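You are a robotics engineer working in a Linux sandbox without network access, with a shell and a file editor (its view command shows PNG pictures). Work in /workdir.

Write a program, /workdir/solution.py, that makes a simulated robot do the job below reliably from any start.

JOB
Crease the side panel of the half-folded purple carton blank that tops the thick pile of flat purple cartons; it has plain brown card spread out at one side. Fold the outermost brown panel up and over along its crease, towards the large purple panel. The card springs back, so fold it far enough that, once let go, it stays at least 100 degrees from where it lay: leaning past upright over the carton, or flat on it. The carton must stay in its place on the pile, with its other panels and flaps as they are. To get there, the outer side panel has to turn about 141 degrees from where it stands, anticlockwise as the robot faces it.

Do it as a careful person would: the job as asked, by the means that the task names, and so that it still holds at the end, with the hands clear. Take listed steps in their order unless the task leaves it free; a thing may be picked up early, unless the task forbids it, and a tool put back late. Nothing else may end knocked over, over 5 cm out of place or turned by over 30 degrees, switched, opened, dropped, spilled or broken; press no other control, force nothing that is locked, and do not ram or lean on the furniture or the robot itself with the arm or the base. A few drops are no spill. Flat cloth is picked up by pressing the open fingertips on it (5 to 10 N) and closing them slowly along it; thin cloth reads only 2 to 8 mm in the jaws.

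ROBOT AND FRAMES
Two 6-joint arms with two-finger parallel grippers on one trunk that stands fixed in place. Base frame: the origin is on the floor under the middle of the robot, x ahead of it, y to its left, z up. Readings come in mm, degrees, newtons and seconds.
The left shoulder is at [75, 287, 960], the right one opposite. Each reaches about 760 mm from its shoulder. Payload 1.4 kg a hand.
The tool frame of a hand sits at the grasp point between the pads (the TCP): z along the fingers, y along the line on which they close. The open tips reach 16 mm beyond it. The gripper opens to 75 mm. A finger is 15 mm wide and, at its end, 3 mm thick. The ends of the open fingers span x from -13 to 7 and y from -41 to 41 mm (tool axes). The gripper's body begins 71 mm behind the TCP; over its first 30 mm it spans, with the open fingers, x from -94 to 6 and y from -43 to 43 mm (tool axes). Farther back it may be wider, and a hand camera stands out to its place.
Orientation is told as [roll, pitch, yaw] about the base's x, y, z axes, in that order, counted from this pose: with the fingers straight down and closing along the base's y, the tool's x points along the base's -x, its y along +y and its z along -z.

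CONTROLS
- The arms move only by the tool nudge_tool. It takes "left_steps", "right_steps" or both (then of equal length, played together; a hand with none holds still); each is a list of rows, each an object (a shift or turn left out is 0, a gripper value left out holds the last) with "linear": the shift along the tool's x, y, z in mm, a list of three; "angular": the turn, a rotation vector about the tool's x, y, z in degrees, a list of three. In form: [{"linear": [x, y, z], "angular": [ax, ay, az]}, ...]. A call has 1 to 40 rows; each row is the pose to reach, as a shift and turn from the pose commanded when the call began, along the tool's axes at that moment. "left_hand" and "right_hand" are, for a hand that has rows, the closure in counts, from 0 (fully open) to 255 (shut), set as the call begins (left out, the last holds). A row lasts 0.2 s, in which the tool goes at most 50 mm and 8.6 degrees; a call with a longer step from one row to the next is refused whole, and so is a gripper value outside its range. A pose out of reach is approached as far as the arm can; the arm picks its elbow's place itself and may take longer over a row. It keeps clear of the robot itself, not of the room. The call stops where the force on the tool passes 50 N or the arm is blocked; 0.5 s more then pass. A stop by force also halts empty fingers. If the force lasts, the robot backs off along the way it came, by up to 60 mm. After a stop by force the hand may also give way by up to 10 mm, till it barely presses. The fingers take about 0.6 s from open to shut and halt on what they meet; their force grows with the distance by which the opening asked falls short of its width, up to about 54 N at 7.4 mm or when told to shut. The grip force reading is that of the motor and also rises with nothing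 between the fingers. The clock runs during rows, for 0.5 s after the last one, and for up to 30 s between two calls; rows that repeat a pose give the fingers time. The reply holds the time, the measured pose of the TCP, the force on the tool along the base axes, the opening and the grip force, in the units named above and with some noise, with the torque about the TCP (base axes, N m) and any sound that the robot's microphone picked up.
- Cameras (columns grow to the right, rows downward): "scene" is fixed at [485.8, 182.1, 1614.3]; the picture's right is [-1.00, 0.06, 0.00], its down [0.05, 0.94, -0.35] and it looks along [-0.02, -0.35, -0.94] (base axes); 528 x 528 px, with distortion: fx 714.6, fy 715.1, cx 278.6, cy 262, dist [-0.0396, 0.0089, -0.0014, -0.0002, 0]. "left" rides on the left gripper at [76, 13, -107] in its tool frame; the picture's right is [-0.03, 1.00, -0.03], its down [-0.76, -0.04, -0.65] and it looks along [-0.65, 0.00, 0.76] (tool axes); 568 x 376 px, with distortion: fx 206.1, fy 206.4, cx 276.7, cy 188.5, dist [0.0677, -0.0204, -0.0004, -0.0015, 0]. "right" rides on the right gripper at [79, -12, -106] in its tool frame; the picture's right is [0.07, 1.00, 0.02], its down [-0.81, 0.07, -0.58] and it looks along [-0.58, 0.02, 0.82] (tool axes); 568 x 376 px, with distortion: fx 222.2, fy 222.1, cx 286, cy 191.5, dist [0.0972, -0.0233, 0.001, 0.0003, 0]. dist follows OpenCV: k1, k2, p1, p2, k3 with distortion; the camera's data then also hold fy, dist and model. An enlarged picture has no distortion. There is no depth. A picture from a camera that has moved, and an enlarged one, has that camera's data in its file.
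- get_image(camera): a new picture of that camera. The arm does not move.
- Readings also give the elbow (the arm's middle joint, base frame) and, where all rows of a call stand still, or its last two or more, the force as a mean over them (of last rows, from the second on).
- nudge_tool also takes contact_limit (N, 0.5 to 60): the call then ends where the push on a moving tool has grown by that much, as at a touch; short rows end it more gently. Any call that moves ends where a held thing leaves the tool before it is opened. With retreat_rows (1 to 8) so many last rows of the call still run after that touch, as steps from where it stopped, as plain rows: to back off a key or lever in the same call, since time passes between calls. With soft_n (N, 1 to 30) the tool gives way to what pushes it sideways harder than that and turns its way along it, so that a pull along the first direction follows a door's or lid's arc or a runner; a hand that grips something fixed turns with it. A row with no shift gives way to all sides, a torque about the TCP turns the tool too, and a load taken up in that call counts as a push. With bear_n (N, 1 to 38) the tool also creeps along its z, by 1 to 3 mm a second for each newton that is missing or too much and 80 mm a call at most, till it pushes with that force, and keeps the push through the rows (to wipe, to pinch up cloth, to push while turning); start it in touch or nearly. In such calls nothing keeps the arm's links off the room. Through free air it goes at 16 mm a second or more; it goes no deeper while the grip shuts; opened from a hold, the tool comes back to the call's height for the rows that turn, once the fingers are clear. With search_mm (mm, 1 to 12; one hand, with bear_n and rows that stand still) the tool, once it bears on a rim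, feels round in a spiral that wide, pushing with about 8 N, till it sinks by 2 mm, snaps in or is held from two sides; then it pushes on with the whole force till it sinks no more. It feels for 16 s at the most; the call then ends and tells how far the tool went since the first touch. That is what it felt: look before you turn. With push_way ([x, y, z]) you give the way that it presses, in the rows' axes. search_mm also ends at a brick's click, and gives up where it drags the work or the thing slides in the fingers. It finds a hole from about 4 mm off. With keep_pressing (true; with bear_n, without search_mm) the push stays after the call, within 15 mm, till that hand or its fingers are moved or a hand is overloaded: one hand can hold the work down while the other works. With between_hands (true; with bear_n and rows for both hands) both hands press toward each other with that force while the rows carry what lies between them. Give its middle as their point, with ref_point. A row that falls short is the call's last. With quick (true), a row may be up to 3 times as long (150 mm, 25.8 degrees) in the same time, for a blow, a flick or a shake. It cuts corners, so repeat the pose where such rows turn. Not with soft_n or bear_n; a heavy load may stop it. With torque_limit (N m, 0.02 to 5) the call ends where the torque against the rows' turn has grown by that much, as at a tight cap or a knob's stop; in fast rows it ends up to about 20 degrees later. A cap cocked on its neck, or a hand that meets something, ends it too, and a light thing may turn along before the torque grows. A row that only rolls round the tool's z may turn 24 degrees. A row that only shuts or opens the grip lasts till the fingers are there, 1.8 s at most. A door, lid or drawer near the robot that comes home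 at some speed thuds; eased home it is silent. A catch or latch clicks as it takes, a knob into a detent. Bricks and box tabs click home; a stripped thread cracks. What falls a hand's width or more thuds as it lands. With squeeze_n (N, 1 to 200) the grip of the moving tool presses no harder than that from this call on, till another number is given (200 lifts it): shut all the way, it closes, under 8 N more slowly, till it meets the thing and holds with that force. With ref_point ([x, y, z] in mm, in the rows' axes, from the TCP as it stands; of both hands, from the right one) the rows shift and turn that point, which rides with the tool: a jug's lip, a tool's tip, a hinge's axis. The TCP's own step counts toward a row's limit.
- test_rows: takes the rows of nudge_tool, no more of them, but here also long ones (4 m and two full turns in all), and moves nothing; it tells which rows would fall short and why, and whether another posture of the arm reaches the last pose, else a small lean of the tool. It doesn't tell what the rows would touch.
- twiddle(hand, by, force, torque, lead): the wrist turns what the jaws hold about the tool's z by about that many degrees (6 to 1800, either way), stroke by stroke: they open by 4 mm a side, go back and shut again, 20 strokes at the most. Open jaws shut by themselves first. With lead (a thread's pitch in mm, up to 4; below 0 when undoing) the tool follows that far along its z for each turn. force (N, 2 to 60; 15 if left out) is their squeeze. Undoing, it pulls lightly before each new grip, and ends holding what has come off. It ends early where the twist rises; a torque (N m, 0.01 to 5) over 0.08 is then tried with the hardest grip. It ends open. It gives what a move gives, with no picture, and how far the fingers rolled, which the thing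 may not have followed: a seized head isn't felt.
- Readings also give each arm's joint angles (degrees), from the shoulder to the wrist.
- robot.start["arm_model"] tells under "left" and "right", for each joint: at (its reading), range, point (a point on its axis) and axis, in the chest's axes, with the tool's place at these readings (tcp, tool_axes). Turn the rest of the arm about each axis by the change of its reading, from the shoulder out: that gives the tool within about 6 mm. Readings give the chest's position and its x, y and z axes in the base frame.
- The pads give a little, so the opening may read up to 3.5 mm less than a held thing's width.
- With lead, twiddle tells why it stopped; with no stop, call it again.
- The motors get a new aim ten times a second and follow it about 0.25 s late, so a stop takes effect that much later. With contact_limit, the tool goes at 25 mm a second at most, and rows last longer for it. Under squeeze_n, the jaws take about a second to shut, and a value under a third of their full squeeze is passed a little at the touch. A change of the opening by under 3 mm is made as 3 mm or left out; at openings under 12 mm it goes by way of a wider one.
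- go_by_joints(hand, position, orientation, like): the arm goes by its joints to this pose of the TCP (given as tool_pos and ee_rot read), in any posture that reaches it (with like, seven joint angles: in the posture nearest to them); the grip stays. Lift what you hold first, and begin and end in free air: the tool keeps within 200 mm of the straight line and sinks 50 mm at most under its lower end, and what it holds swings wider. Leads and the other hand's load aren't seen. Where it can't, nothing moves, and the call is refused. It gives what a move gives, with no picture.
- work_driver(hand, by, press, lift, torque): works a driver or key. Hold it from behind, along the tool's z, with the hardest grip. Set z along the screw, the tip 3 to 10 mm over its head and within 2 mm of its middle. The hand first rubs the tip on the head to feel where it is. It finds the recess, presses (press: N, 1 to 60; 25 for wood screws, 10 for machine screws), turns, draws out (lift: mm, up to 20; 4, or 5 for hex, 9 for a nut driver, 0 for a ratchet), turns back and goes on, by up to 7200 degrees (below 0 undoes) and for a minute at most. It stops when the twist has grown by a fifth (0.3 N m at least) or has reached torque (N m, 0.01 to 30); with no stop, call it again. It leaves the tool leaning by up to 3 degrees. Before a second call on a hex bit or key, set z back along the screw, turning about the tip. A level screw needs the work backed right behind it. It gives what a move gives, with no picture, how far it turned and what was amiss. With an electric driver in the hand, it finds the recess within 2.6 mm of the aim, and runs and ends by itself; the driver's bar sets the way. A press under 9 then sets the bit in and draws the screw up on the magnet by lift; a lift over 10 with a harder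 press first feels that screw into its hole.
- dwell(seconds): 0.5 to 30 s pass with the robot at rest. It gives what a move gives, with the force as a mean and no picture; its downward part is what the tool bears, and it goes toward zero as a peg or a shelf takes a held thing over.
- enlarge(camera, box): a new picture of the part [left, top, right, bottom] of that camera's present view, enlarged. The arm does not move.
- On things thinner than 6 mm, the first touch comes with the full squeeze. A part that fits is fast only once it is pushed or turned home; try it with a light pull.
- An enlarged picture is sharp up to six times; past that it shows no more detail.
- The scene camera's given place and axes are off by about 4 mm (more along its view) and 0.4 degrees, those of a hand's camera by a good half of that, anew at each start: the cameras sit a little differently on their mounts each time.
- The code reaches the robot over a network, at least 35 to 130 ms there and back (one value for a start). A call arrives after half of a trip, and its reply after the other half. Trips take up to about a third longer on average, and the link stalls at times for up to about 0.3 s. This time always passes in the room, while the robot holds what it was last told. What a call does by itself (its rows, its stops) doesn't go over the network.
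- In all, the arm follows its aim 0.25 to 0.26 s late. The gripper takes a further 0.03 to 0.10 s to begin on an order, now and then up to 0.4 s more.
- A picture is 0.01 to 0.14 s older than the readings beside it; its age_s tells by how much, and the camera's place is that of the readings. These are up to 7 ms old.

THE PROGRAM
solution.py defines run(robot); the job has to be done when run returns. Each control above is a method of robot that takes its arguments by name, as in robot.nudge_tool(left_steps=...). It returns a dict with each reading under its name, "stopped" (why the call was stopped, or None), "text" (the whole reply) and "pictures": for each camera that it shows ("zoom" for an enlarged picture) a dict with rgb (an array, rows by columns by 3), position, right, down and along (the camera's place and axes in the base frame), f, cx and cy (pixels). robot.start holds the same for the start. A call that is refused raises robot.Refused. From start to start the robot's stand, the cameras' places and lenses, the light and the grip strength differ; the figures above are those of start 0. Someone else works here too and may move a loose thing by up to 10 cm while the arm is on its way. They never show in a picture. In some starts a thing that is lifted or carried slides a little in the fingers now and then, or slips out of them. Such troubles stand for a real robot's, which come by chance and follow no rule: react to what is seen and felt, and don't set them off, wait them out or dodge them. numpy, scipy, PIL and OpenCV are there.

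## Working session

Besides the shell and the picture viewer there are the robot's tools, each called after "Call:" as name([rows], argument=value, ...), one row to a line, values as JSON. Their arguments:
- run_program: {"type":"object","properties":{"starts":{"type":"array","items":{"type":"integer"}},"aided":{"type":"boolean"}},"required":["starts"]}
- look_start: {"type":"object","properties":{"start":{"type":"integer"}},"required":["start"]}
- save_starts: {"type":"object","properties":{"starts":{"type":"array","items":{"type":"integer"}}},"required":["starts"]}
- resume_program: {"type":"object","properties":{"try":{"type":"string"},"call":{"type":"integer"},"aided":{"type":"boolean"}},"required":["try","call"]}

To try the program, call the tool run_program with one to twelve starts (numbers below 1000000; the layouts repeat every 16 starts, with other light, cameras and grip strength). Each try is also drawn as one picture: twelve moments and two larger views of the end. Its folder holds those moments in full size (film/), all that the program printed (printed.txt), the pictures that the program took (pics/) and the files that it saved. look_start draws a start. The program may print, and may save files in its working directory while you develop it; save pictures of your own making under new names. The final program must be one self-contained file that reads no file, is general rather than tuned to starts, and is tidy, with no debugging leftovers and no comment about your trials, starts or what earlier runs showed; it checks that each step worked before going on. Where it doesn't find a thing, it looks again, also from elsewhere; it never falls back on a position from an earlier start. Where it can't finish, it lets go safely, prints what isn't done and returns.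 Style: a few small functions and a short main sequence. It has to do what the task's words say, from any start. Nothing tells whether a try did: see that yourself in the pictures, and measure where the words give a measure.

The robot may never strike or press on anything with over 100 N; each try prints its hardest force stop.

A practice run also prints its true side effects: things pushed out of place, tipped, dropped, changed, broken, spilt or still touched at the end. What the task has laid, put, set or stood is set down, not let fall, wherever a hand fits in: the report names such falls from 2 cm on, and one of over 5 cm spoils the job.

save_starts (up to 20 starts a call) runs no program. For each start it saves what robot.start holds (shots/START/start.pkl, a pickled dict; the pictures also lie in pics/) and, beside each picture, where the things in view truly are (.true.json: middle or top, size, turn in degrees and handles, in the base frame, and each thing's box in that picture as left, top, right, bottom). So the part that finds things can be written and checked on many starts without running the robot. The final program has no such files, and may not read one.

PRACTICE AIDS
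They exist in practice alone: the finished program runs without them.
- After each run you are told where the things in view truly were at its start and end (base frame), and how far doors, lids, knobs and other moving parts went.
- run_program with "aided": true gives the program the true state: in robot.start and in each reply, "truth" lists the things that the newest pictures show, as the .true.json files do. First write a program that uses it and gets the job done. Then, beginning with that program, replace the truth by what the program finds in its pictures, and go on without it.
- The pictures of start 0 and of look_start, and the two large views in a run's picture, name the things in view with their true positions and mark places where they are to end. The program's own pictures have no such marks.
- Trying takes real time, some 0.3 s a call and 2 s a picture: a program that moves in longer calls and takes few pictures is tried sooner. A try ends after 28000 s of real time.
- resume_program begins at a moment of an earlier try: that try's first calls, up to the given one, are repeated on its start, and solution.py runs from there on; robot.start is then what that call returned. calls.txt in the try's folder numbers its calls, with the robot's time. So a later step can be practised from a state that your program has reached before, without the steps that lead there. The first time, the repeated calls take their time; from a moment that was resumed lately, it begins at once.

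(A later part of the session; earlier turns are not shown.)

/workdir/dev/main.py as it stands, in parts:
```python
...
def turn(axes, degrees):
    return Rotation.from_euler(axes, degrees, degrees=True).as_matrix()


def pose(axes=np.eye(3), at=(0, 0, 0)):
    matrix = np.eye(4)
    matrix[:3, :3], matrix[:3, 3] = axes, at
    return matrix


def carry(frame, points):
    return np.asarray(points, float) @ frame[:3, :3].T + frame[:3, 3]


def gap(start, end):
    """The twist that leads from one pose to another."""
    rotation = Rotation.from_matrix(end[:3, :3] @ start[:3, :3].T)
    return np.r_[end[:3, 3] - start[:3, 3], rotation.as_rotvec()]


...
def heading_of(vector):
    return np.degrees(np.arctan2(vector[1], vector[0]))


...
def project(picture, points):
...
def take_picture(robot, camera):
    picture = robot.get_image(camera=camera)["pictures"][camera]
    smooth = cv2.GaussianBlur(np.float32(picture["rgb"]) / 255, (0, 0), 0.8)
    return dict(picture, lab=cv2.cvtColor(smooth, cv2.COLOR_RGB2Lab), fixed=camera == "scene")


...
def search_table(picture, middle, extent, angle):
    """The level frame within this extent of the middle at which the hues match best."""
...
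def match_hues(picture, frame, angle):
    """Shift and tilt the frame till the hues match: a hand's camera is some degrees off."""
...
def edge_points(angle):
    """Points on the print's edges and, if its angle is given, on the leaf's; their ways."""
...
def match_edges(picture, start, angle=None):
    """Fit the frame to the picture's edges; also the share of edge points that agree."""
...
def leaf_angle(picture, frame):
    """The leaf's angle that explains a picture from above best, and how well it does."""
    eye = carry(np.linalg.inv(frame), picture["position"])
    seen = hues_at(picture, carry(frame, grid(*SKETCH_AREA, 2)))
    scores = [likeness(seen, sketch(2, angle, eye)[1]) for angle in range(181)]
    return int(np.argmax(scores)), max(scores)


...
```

Call:
run_program(starts=[208,209,210,211,212,213,214,215])

```text
start 208: the program ran to its end; ended at 70 s after 27 calls; force stops 0; side effects: none; picture: runs/021_start208/film.png
truly, at the start (base frame, mm): outer side panel middle [595.0, -93.0, 794.0], turned to -0.5 degrees (shut 0.0, open 180.0); tuck flap middle [463.0, 176.0, 795.0], turned to -0.0 degrees (shut 0.0, open 90.0); outer dust flap middle [523.0, -88.0, 794.0], turned to -0.0 degrees (shut 0.0, open 90.0); lid panel middle [522.0, 172.0, 795.0], turned to 0.4 degrees (shut 0.0, open -90.0); glue tub middle [621.0, -202.0, 792.0], turned -45.0 degrees; glue tab middle [605.0, 41.0, 796.0], turned to -0.0 degrees (shut 0.0, open 90.0); carton blank middle [607.0, 71.0, 795.0], turned -94.0 degrees; glued carton middle [581.0, 121.0, 793.0], turned -94.0 degrees; glued carton middle [582.0, 126.0, 791.0], turned -95.0 degrees; front panel middle [615.0, 164.0, 796.0], turned to 180.0 degrees (shut 180.0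, open 0.0); glued carton middle [584.0, 122.0, 789.0], turned -94.0 degrees; glued carton middle [586.0, 131.0, 786.0], turned -95.0 degrees; glued carton middle [589.0, 123.0, 784.0], turned -93.0 degrees; glued carton middle [587.0, 134.0, 781.0], turned -95.0 degrees; outer bottom flap middle [661.0, -93.0, 795.0], turned to -0.0 degrees (shut 0.0, open 90.0); glued carton middle [595.0, 126.0, 779.0], turned -93.0 degrees
truly, at the end (base frame, mm): outer side panel middle [600.0, -22.0, 836.0], turned to 121.6 degrees (shut 0.0, open 180.0); tuck flap middle [587.0, -455.0, 858.0], turned to 0.0 degrees (shut 0.0, open 90.0); tuck flap middle [589.0, -455.0, 856.0], turned to 0.0 degrees (shut 0.0, open 90.0); tuck flap middle [462.0, 176.0, 795.0], turned to 0.0 degrees (shut 0.0, open 90.0); lid panel middle [522.0, 171.0, 795.0], turned to 0.1 degrees (shut 0.0, open -90.0); rag middle [600.0, -353.0, 757.0], its own corners [[550.0, -332.0, 757.0], [567.0, -410.0, 757.0], [657.0, -376.0, 757.0], [635.0, -312.0, 757.0]], 100% lying open; lid panel middle [635.0, -492.0, 858.0], turned to 0.5 degrees (shut 0.0, open -90.0); lid panel middle [637.0, -491.0, 857.0], turned to 0.2 degrees (shut 0.0, open -90.0); glue tub middle [621.0, -202.0, 792.0], turned -45.0 degrees; rag middle [638.0, -366.0, 760.0], its own corners [[592.0, -320.0, 758.0], [570.0, -407.0, 758.0], [722.0, -410.0, 757.0], [706.0, -308.0, 772.0]], 100% lying open; outer dust flap middle [552.0, -634.0, 860.0], turned to 0.0 degrees (shut 0.0, open 90.0); outer dust flap middle [554.0, -633.0, 858.0], turned to 0.0 degrees (shut 0.0, open 90.0); outer dust flap middle [529.0, -17.0, 837.0], turned to -0.0 degrees (shut 0.0, open 90.0); front panel middle [614.0, 164.0, 795.0], turned to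 180.0 degrees (shut 180.0, open 0.0); glued carton middle [582.0, 126.0, 791.0], turned -95.0 degrees; glued carton middle [581.0, 120.0, 793.0], turned -94.0 degrees
truly, parts that move: outer side panel turns from 0 (shut) to 180 (open) degrees: -0.5 at the start, -0.8 to 180.1 on the way, 121.6 at the end; tuck flap turns from 0 (shut) to 90 (open) degrees: -0 at the start, -0 to -0 on the way, 0 at the end; outer dust flap turns from 0 (shut) to 90 (open) degrees: -0 at the start, -0 to -0 on the way, -0 at the end; lid panel turns from 0 (shut) to -90 (open) degrees: 0.4 at the start, 0.1 to 0.4 on the way, 0.1 at the end; glue tab turns from 0 (shut) to 90 (open) degrees: -0 at the start, -0.2 to -0 on the way, -0.2 at the end; front panel turns from 180 (shut) to 0 (open) degrees: 180 at the start, 180 to 180 on the way, 180 at the end; outer bottom flap turns from 0 (shut) to 90 (open) degrees: -0 at the start, -0 to -0 on the way, -0 at the end; tuck flap turns from 0 (shut) to 90 (open) degrees: 0 at the start, 0 to 0 on the way, 0 at the end
Folded: the panel stays at 120 degrees.

start 209: the program ran to its end; ended at 78 s after 30 calls; force stops 0; side effects: none; picture: runs/021_start209/film.png
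truly, at the start (base frame, mm): outer side panel middle [700.0, 46.0, 807.0], turned to -0.5 degrees (shut 0.0, open 180.0); tuck flap middle [538.0, 298.0, 808.0], turned to -0.0 degrees (shut 0.0, open 90.0); lid panel middle [598.0, 301.0, 809.0], turned to 0.4 degrees (shut 0.0, open -90.0); outer dust flap middle [629.0, 43.0, 807.0], turned to -0.0 degrees (shut 0.0, open 90.0)
truly, at the end (base frame, mm): outer side panel middle [701.0, 119.0, 849.0], turned to 121.5 degrees (shut 0.0, open 180.0); tuck flap middle [536.0, 295.0, 808.0], turned to 0.0 degrees (shut 0.0, open 90.0); lid panel middle [595.0, 299.0, 809.0], turned to 0.1 degrees (shut 0.0, open -90.0); front panel middle [688.0, 305.0, 809.0], turned to 180.0 degrees (shut 180.0, open 0.0); outer dust flap middle [629.0, 114.0, 850.0], turned to -0.0 degrees (shut 0.0, open 90.0); glued carton middle [661.0, 257.0, 806.0], turned -86.0 degrees; glued carton middle [662.0, 263.0, 804.0], turned -87.0 degrees; glued carton middle [643.0, 266.0, 771.0], turned -125.0 degrees; glued carton middle [666.0, 267.0, 799.0], turned -88.0 degrees; glued carton middle [665.0, 259.0, 802.0], turned -87.0 degrees; glued carton middle [643.0, 256.0, 773.0], turned -121.0 degrees; tuck flap middle [740.0, -419.0, 870.0], turned to 0.0 degrees (shut 0.0, open 90.0); tuck flap middle [740.0, -421.0, 871.0], turned to 0.0 degrees (shut 0.0, open 90.0); glued carton middle [665.0, 285.0, 783.0], turned -89.0 degrees; glued carton middle [670.0, 261.0, 797.0], turned -86.0 degrees; glued carton middle [670.0, 275.0, 790.0], turned -88.0 degrees
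truly, parts that move: outer side panel turns from 0 (shut) to 180 (open) degrees: -0.5 at the start, -0.8 to 180.1 on the way, 121.5 at the end; tuck flap turns from 0 (shut) to 90 (open) degrees: -0 at the start, -0 to -0 on the way, 0 at the end; lid panel turns from 0 (shut) to -90 (open) degrees: 0.4 at the start, 0.1 to 0.4 on the way, 0.1 at the end; outer dust flap turns from 0 (shut) to 90 (open) degrees: -0 at the start, -0 to -0 on the way, -0 at the end; front panel turns from 180 (shut) to 0 (open) degrees: 180 at the start, 180 to 180 on the way, 180 at the end; tuck flap turns from 0 (shut) to 90 (open) degrees: -0 at the start, -0 to -0 on the way, -0 at the end; tuck flap turns from 0 (shut) to 90 (open) degrees: 0 at the start, 0 to 0 on the way, 0 at the end; glue tab turns from 0 (shut) to 90 (open) degrees: -0 at the start, -0.3 to -0 on the way, -0.3 at the end
Folded: the panel stays at 120 degrees.

start 210: the program ran to its end; ended at 138 s after 57 calls; force stops 0; side effects: none; picture: runs/021_start210/film.png
truly, at the start (base frame, mm): outer side panel middle [686.0, 52.0, 798.0], turned to -0.5 degrees (shut 0.0, open 180.0); tuck flap middle [525.0, 305.0, 798.0], turned to -0.0 degrees (shut 0.0, open 90.0); lid panel middle [585.0, 307.0, 799.0], turned to 0.4 degrees (shut 0.0, open -90.0); outer dust flap middle [615.0, 49.0, 798.0], turned to -0.0 degrees (shut 0.0, open 90.0); glue tab middle [682.0, 187.0, 799.0], turned to -0.0 degrees (shut 0.0, open 90.0); carton blank middle [681.0, 216.0, 798.0], turned -88.0 degrees
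truly, at the end (base frame, mm): outer side panel middle [692.0, 81.0, 840.0], turned to 63.1 degrees (shut 0.0, open 180.0); tuck flap middle [523.0, 302.0, 799.0], turned to 0.1 degrees (shut 0.0, open 90.0); lid panel middle [583.0, 306.0, 799.0], turned to 0.1 degrees (shut 0.0, open -90.0); tuck flap middle [724.0, -300.0, 861.0], turned to 0.0 degrees (shut 0.0, open 90.0); front panel middle [675.0, 313.0, 799.0], turned to 180.0 degrees (shut 180.0, open 0.0); tuck flap middle [725.0, -299.0, 860.0], turned to 0.0 degrees (shut 0.0, open 90.0); glued carton middle [649.0, 265.0, 797.0], turned -86.0 degrees; glued carton middle [649.0, 269.0, 794.0], turned -87.0 degrees; glued carton middle [652.0, 274.0, 789.0], turned -88.0 degrees; glued carton middle [651.0, 265.0, 792.0], turned -87.0 degrees; glued carton middle [653.0, 277.0, 785.0], turned -88.0 degrees; glued carton middle [656.0, 267.0, 787.0], turned -86.0 degrees; glued carton middle [657.0, 281.0, 780.0], turned -88.0 degrees; carton blank middle [682.0, 219.0, 798.0], turned -86.0 degrees; glued carton middle [661.0, 270.0, 782.0], turned -86.0 degrees; glued carton middle [663.0, 284.0, 775.0], turned -89.0 degrees
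truly, parts that move: outer side panel turns from 0 (shut) to 180 (open) degrees: -0.5 at the start, -0.9 to 64.9 on the way, 63.1 at the end; tuck flap turns from 0 (shut) to 90 (open) degrees: -0 at the start, -0 to 0.1 on the way, 0.1 at the end; lid panel turns from 0 (shut) to -90 (open) degrees: 0.4 at the start, 0.1 to 0.4 on the way, 0.1 at the end; outer dust flap turns from 0 (shut) to 90 (open) degrees: -0 at the start, -0 to 0.4 on the way, 0.4 at the end; glue tab turns from 0 (shut) to 90 (open) degrees: -0 at the start, -0.3 to -0 on the way, -0.2 at the end; front panel turns from 180 (shut) to 0 (open) degrees: 180 at the start, 180 to 180.1 on the way, 180 at the end; tuck flap turns from 0 (shut) to 90 (open) degrees: -0 at the start, -0 to -0 on the way, -0 at the end; tuck flap turns from 0 (shut) to 90 (open) degrees: 0 at the start, 0 to 0 on the way, 0 at the end
Fold broken off: the panel did not come up with the finger.
Fold broken off: the right hand does not see the blank where it lay.
Fold broken off: the right hand does not see the blank where it lay.
Not done: the panel stays at only 63 degrees.

start 211: the program ran to its end; ended at 71 s after 27 calls; force stops 0; side effects: none; picture: runs/021_start211/film.png
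truly, at the start (base frame, mm): outer side panel middle [603.0, -71.0, 789.0], turned to -0.5 degrees (shut 0.0, open 180.0); tuck flap middle [488.0, 206.0, 790.0], turned to -0.0 degrees (shut 0.0, open 90.0); outer dust flap middle [532.0, -62.0, 789.0], turned to -0.0 degrees (shut 0.0, open 90.0); lid panel middle [547.0, 198.0, 790.0], turned to 0.4 degrees (shut 0.0, open -90.0); glue tub middle [596.0, -219.0, 786.0], turned -58.0 degrees; glue tab middle [622.0, 62.0, 790.0], turned to -0.0 degrees (shut 0.0, open 90.0); carton blank middle [626.0, 92.0, 790.0], turned -98.0 degrees; glued carton middle [603.0, 143.0, 788.0], turned -98.0 degrees; front panel middle [639.0, 185.0, 790.0], turned to 180.0 degrees (shut 180.0, open 0.0); glued carton middle [604.0, 148.0, 786.0], turned -98.0 degrees; glued carton middle [606.0, 144.0, 783.0], turned -97.0 degrees; glued carton middle [608.0, 153.0, 781.0], turned -99.0 degrees; rag middle [592.0, -326.0, 752.0], its own corners [[543.0, -303.0, 752.0], [556.0, -382.0, 752.0], [647.0, -352.0, 752.0], [628.0, -287.0, 752.0]], 100% lying open; glued carton middle [611.0, 146.0, 778.0], turned -97.0 degrees; glued carton middle [609.0, 156.0, 776.0], turned -98.0 degrees; glued carton middle [602.0, 164.0, 755.0], turned -126.0 degrees
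truly, at the end (base frame, mm): outer side panel middle [613.0, -1.0, 830.0], turned to 121.5 degrees (shut 0.0, open 180.0); tuck flap middle [514.0, -517.0, 852.0], turned to 0.0 degrees (shut 0.0, open 90.0); tuck flap middle [487.0, 205.0, 790.0], turned to 0.0 degrees (shut 0.0, open 90.0); lid panel middle [571.0, -494.0, 851.0], turned to 0.2 degrees (shut 0.0, open -90.0); lid panel middle [570.0, -496.0, 853.0], turned to 0.5 degrees (shut 0.0, open -90.0); lid panel middle [547.0, 197.0, 790.0], turned to 0.1 degrees (shut 0.0, open -90.0); glue tub middle [596.0, -219.0, 786.0], turned -58.0 degrees; rag middle [592.0, -326.0, 752.0], its own corners [[543.0, -303.0, 752.0], [556.0, -382.0, 752.0], [647.0, -352.0, 752.0], [628.0, -287.0, 752.0]], 100% lying open; front panel middle [658.0, -464.0, 851.0], turned to 180.0 degrees (shut 180.0, open 90.0); front panel middle [658.0, -466.0, 853.0], turned to 180.0 degrees (shut 180.0, open 90.0); rag middle [628.0, -341.0, 755.0], its own corners [[585.0, -293.0, 753.0], [559.0, -379.0, 753.0], [711.0, -389.0, 752.0], [700.0, -286.0, 766.0]], 100% lying open; glued carton middle [641.0, -517.0, 847.0], turned -71.0 degrees; glued carton middle [642.0, -514.0, 842.0], turned -71.0 degrees; glued carton middle [645.0, -518.0, 849.0], turned -71.0 degrees; glued carton middle [644.0, -513.0, 837.0], turned -71.0 degrees; glued carton middle [647.0, -516.0, 845.0], turned -70.0 degrees
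truly, parts that move: outer side panel turns from 0 (shut) to 180 (open) degrees: -0.5 at the start, -0.8 to 180.1 on the way, 121.5 at the end; tuck flap turns from 0 (shut) to 90 (open) degrees: -0 at the start, -0 to -0 on the way, 0 at the end; outer dust flap turns from 0 (shut) to 90 (open) degrees: -0 at the start, -0 to -0 on the way, -0 at the end; lid panel turns from 0 (shut) to -90 (open) degrees: 0.4 at the start, 0.1 to 0.4 on the way, 0.1 at the end; glue tab turns from 0 (shut) to 90 (open) degrees: -0 at the start, -0.2 to -0 on the way, -0.2 at the end; front panel turns from 180 (shut) to 0 (open) degrees: 180 at the start, 180 to 180 on the way, 180 at the end; tuck flap turns from 0 (shut) to 90 (open) degrees: -0 at the start, -0 to -0 on the way, -0 at the end; outer bottom flap turns from 0 (shut) to 90 (open) degrees: -0 at the start, -0 to -0 on the way, -0 at the end
Folded: the panel stays at 119 degrees.

start 212: the program ran to its end; ended at 72 s after 28 calls; force stops 0; side effects: none; picture: runs/021_start212/film.png
truly, at the start (base frame, mm): outer side panel middle [661.0, -26.0, 791.0], turned to -0.5 degrees (shut 0.0, open 180.0); tuck flap middle [506.0, 230.0, 791.0], turned to -0.0 degrees (shut 0.0, open 90.0); lid panel middle [565.0, 231.0, 792.0], turned to 0.4 degrees (shut 0.0, open -90.0); outer dust flap middle [590.0, -28.0, 791.0], turned to -0.0 degrees (shut 0.0, open 90.0); carton blank middle [659.0, 138.0, 791.0], turned -89.0 degrees; glue tab middle [659.0, 108.0, 792.0], turned to -0.0 degrees (shut 0.0, open 90.0); glued carton middle [628.0, 185.0, 790.0], turned -89.0 degrees; front panel middle [658.0, 232.0, 792.0], turned to 180.0 degrees (shut 180.0, open 0.0); glued carton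 middle [629.0, 191.0, 787.0], turned -90.0 degrees; glued carton middle [631.0, 187.0, 785.0], turned -89.0 degrees; glued carton middle [632.0, 196.0, 783.0], turned -90.0 degrees; glued carton middle [633.0, 199.0, 778.0], turned -90.0 degrees; glued carton middle [636.0, 189.0, 780.0], turned -88.0 degrees; glued carton middle [637.0, 203.0, 773.0], turned -90.0 degrees; glued carton middle [641.0, 192.0, 775.0], turned -88.0 degrees; glue tub middle [686.0, -146.0, 788.0], turned -137.0 degrees
truly, at the end (base frame, mm): outer side panel middle [662.0, 45.0, 832.0], turned to 121.5 degrees (shut 0.0, open 180.0); tuck flap middle [505.0, 228.0, 792.0], turned to 0.0 degrees (shut 0.0, open 90.0); lid panel middle [564.0, 230.0, 792.0], turned to 0.1 degrees (shut 0.0, open -90.0); tuck flap middle [678.0, -454.0, 854.0], turned to -0.1 degrees (shut 0.0, open 90.0); tuck flap middle [680.0, -453.0, 853.0], turned to 0.1 degrees (shut 0.0, open 90.0); front panel middle [657.0, 232.0, 792.0], turned to 180.0 degrees (shut 180.0, open 0.0); glued carton middle [629.0, 190.0, 787.0], turned -89.0 degrees; glued carton middle [628.0, 185.0, 790.0], turned -88.0 degrees; glued carton middle [632.0, 195.0, 783.0], turned -90.0 degrees; glued carton middle [631.0, 187.0, 785.0], turned -88.0 degrees; glued carton middle [637.0, 203.0, 773.0], turned -90.0 degrees; glued carton middle [636.0, 188.0, 780.0], turned -88.0 degrees; glued carton middle [641.0, 191.0, 775.0], turned -87.0 degrees; glued carton middle [643.0, 206.0, 768.0], turned -90.0 degrees; rag middle [690.0, -284.0, 754.0], its own corners [[639.0, -268.0, 754.0], [663.0, -344.0, 754.0], [749.0, -302.0, 754.0], [721.0, -241.0, 754.0]], 100% lying open; glued carton middle [646.0, 195.0, 771.0], turned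 -87.0 degrees
truly, parts that move: outer side panel turns from 0 (shut) to 180 (open) degrees: -0.5 at the start, -0.9 to 180.1 on the way, 121.5 at the end; tuck flap turns from 0 (shut) to 90 (open) degrees: -0 at the start, -0 to -0 on the way, 0 at the end; lid panel turns from 0 (shut) to -90 (open) degrees: 0.4 at the start, 0.1 to 0.4 on the way, 0.1 at the end; outer dust flap turns from 0 (shut) to 90 (open) degrees: -0 at the start, -0 to -0 on the way, 0 at the end; glue tab turns from 0 (shut) to 90 (open) degrees: -0 at the start, -0.2 to -0 on the way, -0.2 at the end; front panel turns from 180 (shut) to 0 (open) degrees: 180 at the start, 180 to 180 on the way, 180 at the end; tuck flap turns from 0 (shut) to 90 (open) degrees: -0 at the start, -0 to -0 on the way, -0 at the end; lid panel turns from 0 (shut) to -90 (open) degrees: 0.4 at the start, 0.4 to 0.4 on the way, 0.4 at the end
Folded: the panel stays at 120 degrees.

start 213: the program ran to its end; ended at 69 s after 27 calls; force stops 0; side effects: none; picture: runs/021_start213/film.png
truly, at the start (base frame, mm): outer side panel middle [626.0, 31.0, 804.0], turned to -0.5 degrees (shut 0.0, open 180.0); tuck flap middle [463.0, 282.0, 804.0], turned to -0.0 degrees (shut 0.0, open 90.0); lid panel middle [523.0, 285.0, 805.0], turned to 0.4 degrees (shut 0.0, open -90.0); carton blank middle [619.0, 195.0, 804.0], turned -87.0 degrees; outer dust flap middle [555.0, 27.0, 804.0], turned to -0.0 degrees (shut 0.0, open 90.0); front panel middle [615.0, 289.0, 805.0], turned to 180.0 degrees (shut 180.0, open 0.0); glue tab middle [620.0, 165.0, 805.0], turned to -0.0 degrees (shut 0.0, open 90.0); glued carton middle [587.0, 241.0, 803.0], turned -87.0 degrees; glued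 carton middle [588.0, 247.0, 800.0], turned -88.0 degrees; glued carton middle [590.0, 243.0, 798.0], turned -87.0 degrees; glued carton middle [591.0, 252.0, 795.0], turned -88.0 degrees; glued carton middle [591.0, 255.0, 791.0], turned -88.0 degrees; glued carton middle [595.0, 245.0, 793.0], turned -86.0 degrees; glued carton middle [595.0, 259.0, 786.0], turned -88.0 degrees; glued carton middle [600.0, 248.0, 788.0], turned -86.0 degrees; glued carton middle [599.0, 262.0, 779.0], turned -89.0 degrees
truly, at the end (base frame, mm): outer side panel middle [629.0, 104.0, 845.0], turned to 121.6 degrees (shut 0.0, open 180.0); tuck flap middle [462.0, 278.0, 805.0], turned to 0.0 degrees (shut 0.0, open 90.0); lid panel middle [522.0, 283.0, 805.0], turned to 0.1 degrees (shut 0.0, open -90.0); tuck flap middle [660.0, -372.0, 867.0], turned to 0.0 degrees (shut 0.0, open 90.0); front panel middle [614.0, 290.0, 805.0], turned to 180.0 degrees (shut 180.0, open 0.0); glued carton middle [588.0, 242.0, 803.0], turned -85.0 degrees; glued carton middle [588.0, 246.0, 800.0], turned -88.0 degrees; glued carton middle [591.0, 252.0, 795.0], turned -88.0 degrees; glued carton middle [591.0, 243.0, 798.0], turned -86.0 degrees; glued carton middle [592.0, 255.0, 791.0], turned -88.0 degrees; glued carton middle [595.0, 245.0, 793.0], turned -86.0 degrees; glued carton middle [596.0, 259.0, 786.0], turned -88.0 degrees; glued carton middle [600.0, 248.0, 788.0], turned -86.0 degrees; glued carton middle [601.0, 263.0, 781.0], turned -88.0 degrees; carton blank middle [622.0, 196.0, 804.0], turned -86.0 degrees; outer dust flap middle [557.0, 98.0, 846.0], turned to -0.0 degrees (shut 0.0, open 90.0)
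truly, parts that move: outer side panel turns from 0 (shut) to 180 (open) degrees: -0.5 at the start, -0.8 to 180.1 on the way, 121.6 at the end; tuck flap turns from 0 (shut) to 90 (open) degrees: -0 at the start, -0 to -0 on the way, 0 at the end; lid panel turns from 0 (shut) to -90 (open) degrees: 0.4 at the start, 0.1 to 0.4 on the way, 0.1 at the end; outer dust flap turns from 0 (shut) to 90 (open) degrees: -0 at the start, -0 to -0 on the way, -0 at the end; front panel turns from 180 (shut) to 0 (open) degrees: 180 at the start, 180 to 180.1 on the way, 180 at the end; glue tab turns from 0 (shut) to 90 (open) degrees: -0 at the start, -0.3 to -0 on the way, -0.3 at the end; tuck flap turns from 0 (shut) to 90 (open) degrees: -0 at the start, -0 to -0 on the way, -0 at the end; tuck flap turns from 0 (shut) to 90 (open) degrees: 0 at the start, 0 to 0 on the way, 0 at the end
Folded: the panel stays at 120 degrees.

start 214: the program ran to its end; ended at 71 s after 27 calls; force stops 0; side effects: none; picture: runs/021_start214/film.png
truly, at the start (base frame, mm): outer side panel middle [635.0, -97.0, 798.0], turned to -0.5 degrees (shut 0.0, open 180.0); outer dust flap middle [564.0, -87.0, 798.0], turned to -0.0 degrees (shut 0.0, open 90.0); tuck flap middle [524.0, 181.0, 798.0], turned to -0.0 degrees (shut 0.0, open 90.0); lid panel middle [583.0, 172.0, 799.0], turned to 0.4 degrees (shut 0.0, open -90.0); glue tab middle [656.0, 36.0, 799.0], turned to -0.0 degrees (shut 0.0, open 90.0); carton blank middle [660.0, 65.0, 798.0], turned -99.0 degrees; glue tub middle [695.0, -193.0, 795.0], turned -130.0 degrees; outer bottom flap middle [702.0, -102.0, 798.0], turned to -0.0 degrees (shut 0.0, open 90.0); rag middle [622.0,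 -356.0, 760.0], its own corners [[574.0, -332.0, 760.0], [584.0, -411.0, 760.0], [677.0, -384.0, 760.0], [659.0, -319.0, 760.0]], 100% lying open
truly, at the end (base frame, mm): outer side panel middle [648.0, -27.0, 839.0], turned to 121.5 degrees (shut 0.0, open 180.0); tuck flap middle [522.0, 179.0, 799.0], turned to 0.0 degrees (shut 0.0, open 90.0); tuck flap middle [594.0, -521.0, 861.0], turned to 0.0 degrees (shut 0.0, open 90.0); tuck flap middle [595.0, -520.0, 860.0], turned to 0.0 degrees (shut 0.0, open 90.0); rag middle [622.0, -356.0, 760.0], its own corners [[574.0, -332.0, 760.0], [584.0, -411.0, 760.0], [677.0, -384.0, 760.0], [659.0, -319.0, 760.0]], 100% lying open; lid panel middle [581.0, 171.0, 799.0], turned to 0.1 degrees (shut 0.0, open -90.0); rag middle [658.0, -372.0, 764.0], its own corners [[615.0, -323.0, 761.0], [588.0, -410.0, 761.0], [740.0, -420.0, 760.0], [730.0, -318.0, 777.0]], 100% lying open; lid panel middle [650.0, -542.0, 861.0], turned to 0.5 degrees (shut 0.0, open -90.0); lid panel middle [651.0, -541.0, 860.0], turned to 0.2 degrees (shut 0.0, open -90.0); outer dust flap middle [577.0, -17.0, 840.0], turned to -0.0 degrees (shut 0.0, open 90.0); glue tub middle [695.0, -193.0, 795.0], turned -130.0 degrees; front panel middle [672.0, 159.0, 799.0], turned to 180.0 degrees (shut 180.0, open 0.0); coin middle [726.0, -271.0, 764.0], turned 56.0 degrees; coin middle [731.0, -272.0, 763.0], turned -14.0 degrees
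truly, parts that move: outer side panel turns from 0 (shut) to 180 (open) degrees: -0.5 at the start, -0.8 to 180.1 on the way, 121.5 at the end; outer dust flap turns from 0 (shut) to 90 (open) degrees: -0 at the start, -0 to -0 on the way, -0 at the end; tuck flap turns from 0 (shut) to 90 (open) degrees: -0 at the start, -0 to -0 on the way, 0 at the end; lid panel turns from 0 (shut) to -90 (open) degrees: 0.4 at the start, 0.1 to 0.4 on the way, 0.1 at the end; glue tab turns from 0 (shut) to 90 (open) degrees: -0 at the start, -0.2 to -0 on the way, -0.2 at the end; outer bottom flap turns from 0 (shut) to 90 (open) degrees: -0 at the start, -0 to -0 on the way, -0 at the end; front panel turns from 180 (shut) to 0 (open) degrees: 180 at the start, 180 to 180 on the way, 180 at the end; tuck flap turns from 0 (shut) to 90 (open) degrees: 0 at the start, 0 to 0 on the way, 0 at the end
Folded: the panel stays at 120 degrees.

start 215: the program ran to its end; ended at 72 s after 27 calls; force stops 0; side effects: none; picture: runs/021_start215/film.png
truly, at the start (base frame, mm): outer side panel middle [645.0, -20.0, 789.0], turned to -0.5 degrees (shut 0.0, open 180.0); tuck flap middle [515.0, 249.0, 789.0], turned to -0.0 degrees (shut 0.0, open 90.0); lid panel middle [574.0, 245.0, 789.0], turned to 0.4 degrees (shut 0.0, open -90.0); outer dust flap middle [574.0, -15.0, 789.0], turned to -0.0 degrees (shut 0.0, open 90.0); glue tab middle [656.0, 114.0, 790.0], turned to -0.0 degrees (shut 0.0, open 90.0); carton blank middle [659.0, 143.0, 789.0], turned -95.0 degrees; glued carton middle [633.0, 193.0, 787.0], turned -94.0 degrees; glued carton middle [634.0, 199.0, 785.0], turned -95.0 degrees; glued carton middle [636.0, 195.0, 783.0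], turned -94.0 degrees; front panel middle [666.0, 237.0, 790.0], turned to 180.0 degrees (shut 180.0, open 0.0); tuck flap middle [622.0, -383.0, 852.0], turned to 0.0 degrees (shut 0.0, open 90.0); tuck flap middle [624.0, -382.0, 851.0], turned to 0.0 degrees (shut 0.0, open 90.0); glued carton middle [638.0, 204.0, 780.0], turned -95.0 degrees; glued carton middle [641.0, 196.0, 778.0], turned -94.0 degrees; glued carton middle [639.0, 206.0, 776.0], turned -95.0 degrees; glued carton middle [646.0, 198.0, 773.0], turned -93.0 degrees
truly, at the end (base frame, mm): outer side panel middle [654.0, 52.0, 830.0], turned to 121.6 degrees (shut 0.0, open 180.0); tuck flap middle [513.0, 247.0, 789.0], turned to 0.0 degrees (shut 0.0, open 90.0); tuck flap middle [622.0, -383.0, 852.0], turned to 0.0 degrees (shut 0.0, open 90.0); tuck flap middle [624.0, -382.0, 851.0], turned to 0.0 degrees (shut 0.0, open 90.0); lid panel middle [573.0, 244.0, 789.0], turned to 0.1 degrees (shut 0.0, open -90.0); lid panel middle [674.0, -412.0, 852.0], turned to 0.5 degrees (shut 0.0, open -90.0); lid panel middle [676.0, -411.0, 851.0], turned to 0.2 degrees (shut 0.0, open -90.0); outer dust flap middle [611.0, -565.0, 854.0], turned to 0.0 degrees (shut 0.0, open 90.0); rag middle [650.0, -280.0, 751.0], its own corners [[600.0, -259.0, 751.0], [617.0, -337.0, 751.0], [707.0, -303.0, 751.0], [685.0, -240.0, 751.0]], 100% lying open; front panel middle [665.0, 238.0, 790.0], turned to 180.0 degrees (shut 180.0, open 0.0); rag middle [687.0, -293.0, 754.0], its own corners [[642.0, -247.0, 752.0], [620.0, -334.0, 752.0], [772.0, -337.0, 751.0], [756.0, -235.0, 766.0]], 100% lying open; glued carton middle [632.0, 194.0, 787.0], turned -93.0 degrees; glued carton middle [633.0, 199.0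, 785.0], turned -95.0 degrees; glued carton middle [637.0, 204.0, 780.0], turned -95.0 degrees; glued carton middle [635.0, 195.0, 783.0], turned -94.0 degrees; outer dust flap middle [583.0, 56.0, 831.0], turned to -0.0 degrees (shut 0.0, open 90.0)
truly, parts that move: outer side panel turns from 0 (shut) to 180 (open) degrees: -0.5 at the start, -0.8 to 180.1 on the way, 121.6 at the end; tuck flap turns from 0 (shut) to 90 (open) degrees: -0 at the start, -0 to -0 on the way, -0 at the end; lid panel turns from 0 (shut) to -90 (open) degrees: 0.4 at the start, 0.1 to 0.4 on the way, 0.1 at the end; outer dust flap turns from 0 (shut) to 90 (open) degrees: -0 at the start, -0 to -0 on the way, -0 at the end; glue tab turns from 0 (shut) to 90 (open) degrees: -0 at the start, -0.3 to -0 on the way, -0.3 at the end; front panel turns from 180 (shut) to 0 (open) degrees: 180 at the start, 180 to 180 on the way, 180 at the end; tuck flap turns from 0 (shut) to 90 (open) degrees: 0 at the start, 0 to 0 on the way, 0 at the end; tuck flap turns from 0 (shut) to 90 (open) degrees: 0 at the start, 0 to 0 on the way, 0 at the end
Folded: the panel stays at 121 degrees.
```

```bash
cd /workdir && ls runs/021_start210 runs/021_start210/pics; cat runs/021_start210/calls.txt | cut -c1-160; cat runs/021_start210/pics/$(ls runs/021_start210/pics | grep left.json | tail -1)
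```

```text
runs/021_start210:
calls.txt
film
film.png
pics
printed.txt
solution.py

runs/021_start210/pics:
000_left.json
000_left.png
000_right.json
000_right.png
000_scene.json
000_scene.png
004_scene.json
004_scene.png
006_left.json
006_left.png
009_left.json
009_left.png
016_right.json
016_right.png
023_left.json
023_left.png
031_scene.json
031_scene.png
033_left.json
033_left.png
040_right.json
040_right.png
042_right.json
042_right.png
044_right.json
044_right.png
053_scene.json
053_scene.png
055_left.json
055_left.png
062_right.json
062_right.png
064_right.json
064_right.png
066_right.json
066_right.png
074_scene.json
074_scene.png
1 2.6 s nudge_tool
2 5.6 s nudge_tool
3 5.6 s get_image
4 10.2 s nudge_tool
5 10.3 s get_image
6 15.1 s nudge_tool
7 15.1 s get_image
8 21.1 s nudge_tool
9 23.8 s nudge_tool
10 25.4 s nudge_tool
11 30.0 s nudge_tool
12 30.0 s get_image
13 33.2 s nudge_tool
14 35.4 s nudge_tool
15 37.5 s nudge_tool
16 43.8 s nudge_tool
17 43.8 s get_image
18 47.0 s nudge_tool
19 50.0 s nudge_tool
20 53.0 s nudge_tool
21 56.0 s nudge_tool
22 60.4 s nudge_tool
23 60.5 s get_image
24 64.1 s nudge_tool
25 64.2 s get_image
26 69.9 s nudge_tool
27 72.6 s nudge_tool
28 74.2 s nudge_tool
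29 78.8 s nudge_tool
30 78.8 s get_image
31 80.9 s nudge_tool
32 81.0 s get_image
33 83.1 s nudge_tool
34 83.1 s get_image
35 85.5 s nudge_tool
36 88.2 s nudge_tool
37 91.4 s nudge_tool
38 94.4 s nudge_tool
39 99.0 s nudge_tool
40 99.1 s get_image
41 102.5 s nudge_tool
42 102.5 s get_image
43 108.3 s nudge_tool
44 111.1 s nudge_tool
45 112.9 s nudge_tool
46 117.5 s nudge_tool
47 117.5 s get_image
48 119.7 s nudge_tool
49 119.7 s get_image
50 121.8 s nudge_tool
51 121.8 s get_image
52 124.1 s nudge_tool
53 126.9 s nudge_tool
54 130.1 s nudge_tool
55 133.1 s nudge_tool
56 137.7 s nudge_tool
57 137.7 s get_image
{"position": [447.9, 244.0, 958.8], "right": [0.1127, 0.9936, 0.0116], "down": [0.2423, -0.0388, 0.9694], "along": [0.9636, -0.1064, -0.2451], "f": 215.7, "cx": 301.0, "cy": 185.9, "fy": 215.5, "dist": [0.0532, 0.0079, -0.002, -0.0004, 0], "model": "radial", "age_s": 0.017}
```

View /workdir/runs/021_start210/film.png

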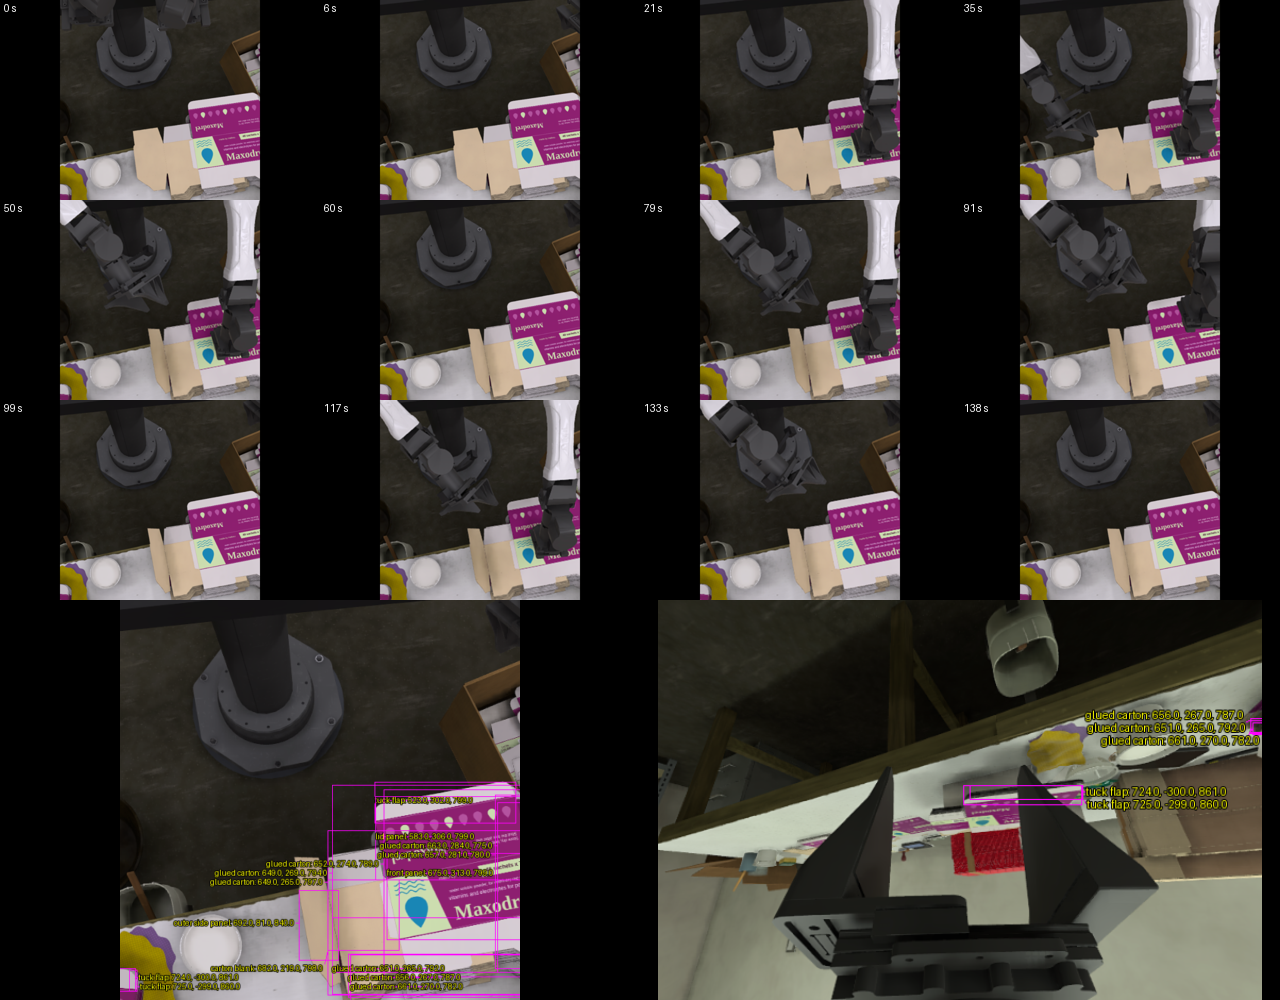

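```bash
cd /workdir && python3 - <<'E'
from PIL import Image
import numpy as np
d='runs/021_start210/pics/'
n=['006_left','009_left','016_right','023_left','033_left','040_right','042_right','044_right']
T=[np.array(Image.open(d+k+'.png').convert('RGB')) for k in n]
T.append(np.array(Image.open([f for f in sorted(__import__('glob').glob('runs/021_start209/pics/*left.png'))][-1]).convert('RGB')))
Image.fromarray(np.vstack([np.hstack(T[k:k+3]) for k in (0,3,6)])).save('pics/a.png')
E
```

```text
(no output)
```

View /workdir/pics/a.png

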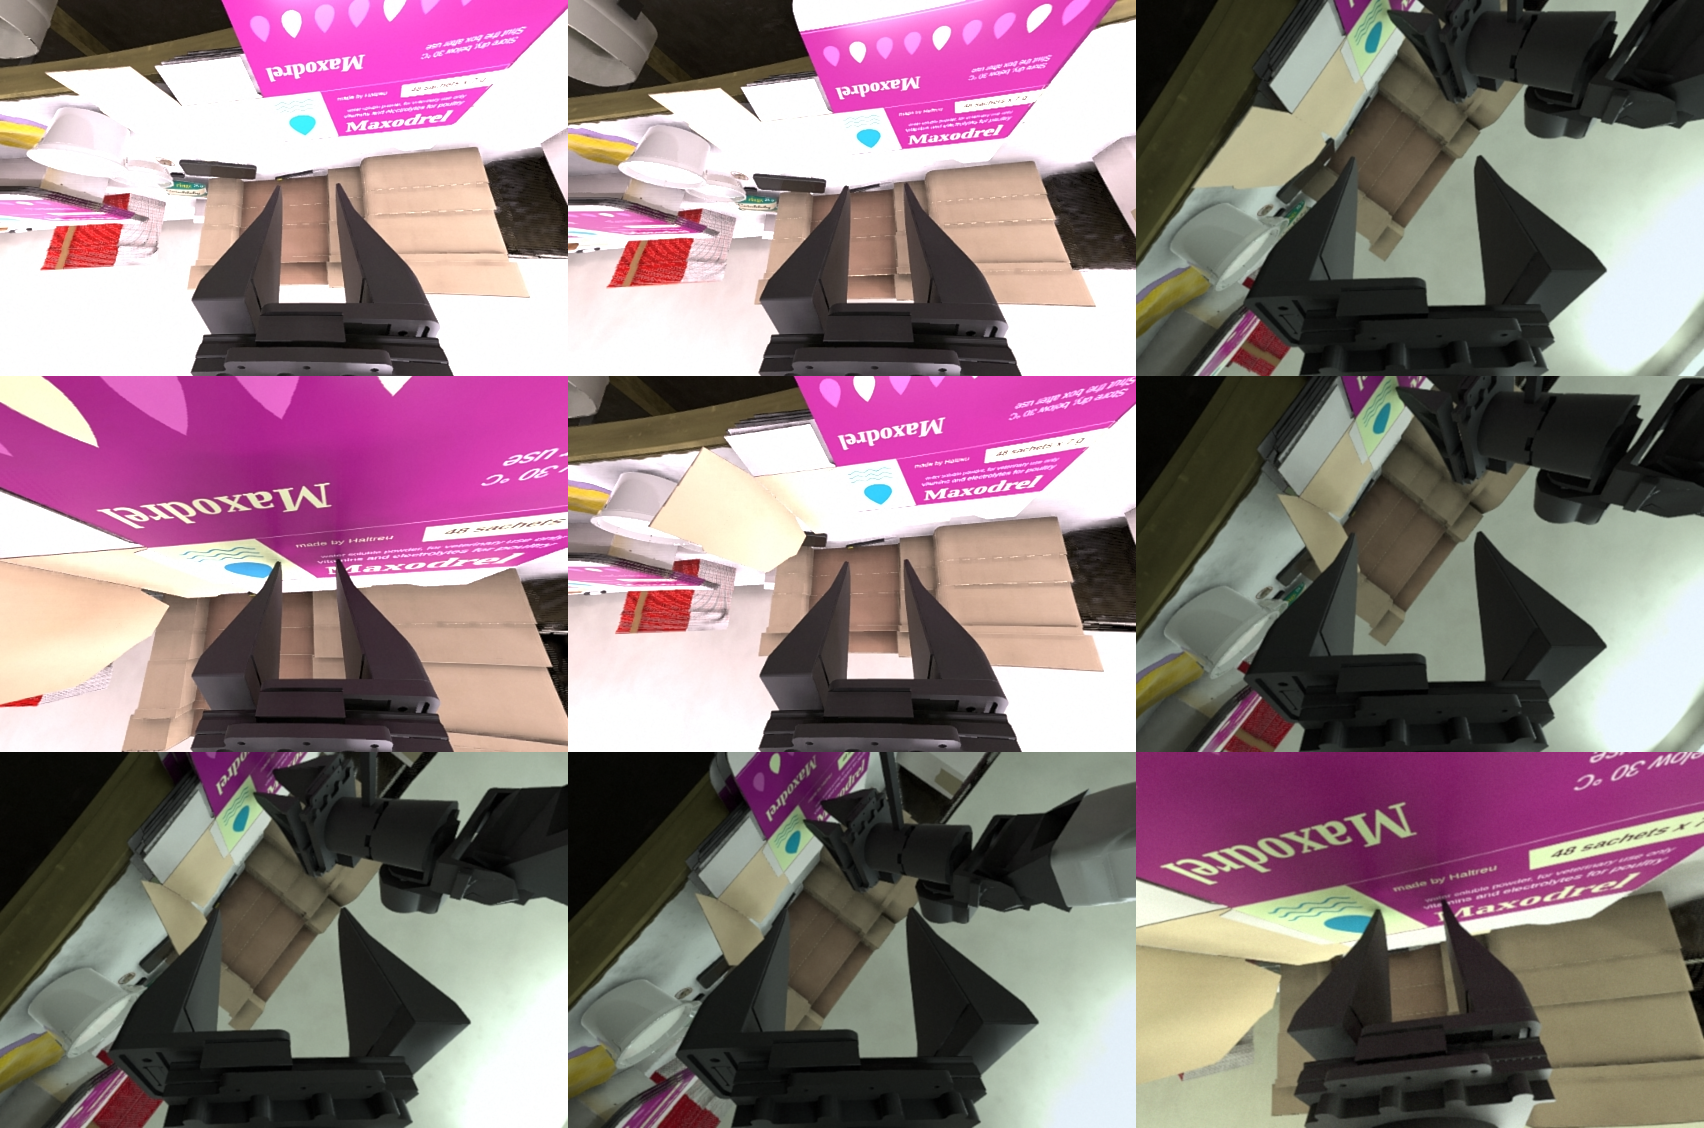

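```bash
cd /workdir && cat > dev/load.py <<'E'
import sys,json,glob,cv2,numpy as np
sys.path.insert(0,'/workdir/dev')
from PIL import Image
import main as M
np.set_printoptions(suppress=True,precision=2)
class R:
    def __init__(s,p): s.p=p
    def get_image(s,camera): return {'pictures':{camera:s.p}}
def raw(path):
    path=path.rsplit('.',1)[0] if path.endswith(('.png','.json')) else path
    p={k:(np.array(v) if isinstance(v,list) else v) for k,v in json.load(open(path+'.json')).items()}
    p['rgb']=np.array(Image.open(path+'.png').convert('RGB')); return p,path.split('_')[-1]
def load(path,f=None):
    p,c=raw(path)
    if f: p['rgb']=f(p['rgb'])
    return M.take_picture(R(p),c)
def find(p,last=None,ang=0):
    mid,ext=(np.array([600,0,800]),np.array([280,400,80])) if last is None else (last[:3,3],np.array([140,140,0]))
    f=M.search_table(p,mid,ext,ang); f,ag=M.match_edges(p,f); a,s=M.leaf_angle(p,f)
    return M.pose(M.turn('z',M.heading_of(f[:3,0])),f[:3,3]),ag,a,s
def draw(p,frame,angle,col=(255,0,0)):
    a=p['rgb'].copy()
    for x,y in M.project(p,M.carry(frame,M.edge_points(angle)[0])): cv2.circle(a,(int(round(x)),int(round(y))),1,col,-1)
    return a
def sheet(T,n=3,name='/workdir/pics/a.png'):
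    T=list(T)
    while len(T)%n:T.append(T[0]*0)
    Image.fromarray(np.vstack([np.hstack(T[k:k+n]) for k in range(0,len(T),n)])).save(name)
E
cat > dev/u1.py <<'E'
from load import *
d='/workdir/runs/021_start210/pics/'
b0,*r=find(load(d+'004_scene'));print(b0[:3,3],r)
b,*r=find(load(d+'031_scene'),b0,120);print(b[:3,3],r)
T=[]
for n,bl,angles in [('006_left',b0,range(0,135,3)),('009_left',b0,range(0,135,3)),('016_right',b0,(0,-3,3)),('033_left',b,range(0,135,3)),('055_left',b,range(0,135,3)),('040_right',b,(63,60,66)),('042_right',b,(63,60,66)),('044_right',b,(63,60,66))]:
    p=load(d+n);rough=M.match_hues(p,bl,angles[0])
    fits=sorted([(*M.match_edges(p,rough,a),a) for a in angles],key=lambda f:-f[1])
    print(n,[(round(f[1],2),f[2]) for f in fits[:4]],M.gap(bl,fits[0][0])*[1,1,1,57,57,57])
    T.append(draw(p,fits[0][0],fits[0][2]))
sheet(T)
E
cd dev && python3 u1.py
```

```text
[639.12  96.56 802.74] [np.float64(1.0), 5, np.float64(0.9359734463496007)]
[645.73  97.75 802.87] [np.float64(1.0), 64, np.float64(0.9292352706651723)]
006_left [(np.float64(0.42), 48), (np.float64(0.41), 51), (np.float64(0.41), 15), (np.float64(0.4), 12)] [-15.5    1.82   9.42   5.2    9.6   -5.25]
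009_left [(np.float64(0.84), 0), (np.float64(0.8), 3), (np.float64(0.78), 51), (np.float64(0.78), 9)] [ 8.71 -0.82  6.67 -0.85 -2.7  -0.27]
016_right [(np.float64(0.93), 0), (np.float64(0.91), -3), (np.float64(0.86), 3)] [ 2.02 -0.21 -6.23 -1.26 -0.09 -0.37]
033_left [(np.float64(0.95), 69), (np.float64(0.7), 66), (np.float64(0.69), 72), (np.float64(0.63), 132)] [ 4.6  -3.74  7.63 -0.57 -2.46 -0.71]
055_left [(np.float64(0.99), 66), (np.float64(0.92), 69), (np.float64(0.87), 72), (np.float64(0.69), 33)] [ 4.52 -3.87  7.85 -0.7  -2.42 -0.66]
040_right [(np.float64(0.7), 63), (np.float64(0.69), 66), (np.float64(0.63), 60)] [ 0.79  0.37 -3.72 -2.17 -0.31 -0.63]
042_right [(np.float64(0.64), 63), (np.float64(0.64), 66), (np.float64(0.61), 60)] [ 0.08  0.34 -2.64 -2.02 -0.42 -0.43]
044_right [(np.float64(0.73), 63), (np.float64(0.7), 60), (np.float64(0.68), 66)] [ 2.28  0.33 -3.47 -1.58 -0.13 -0.32]
```

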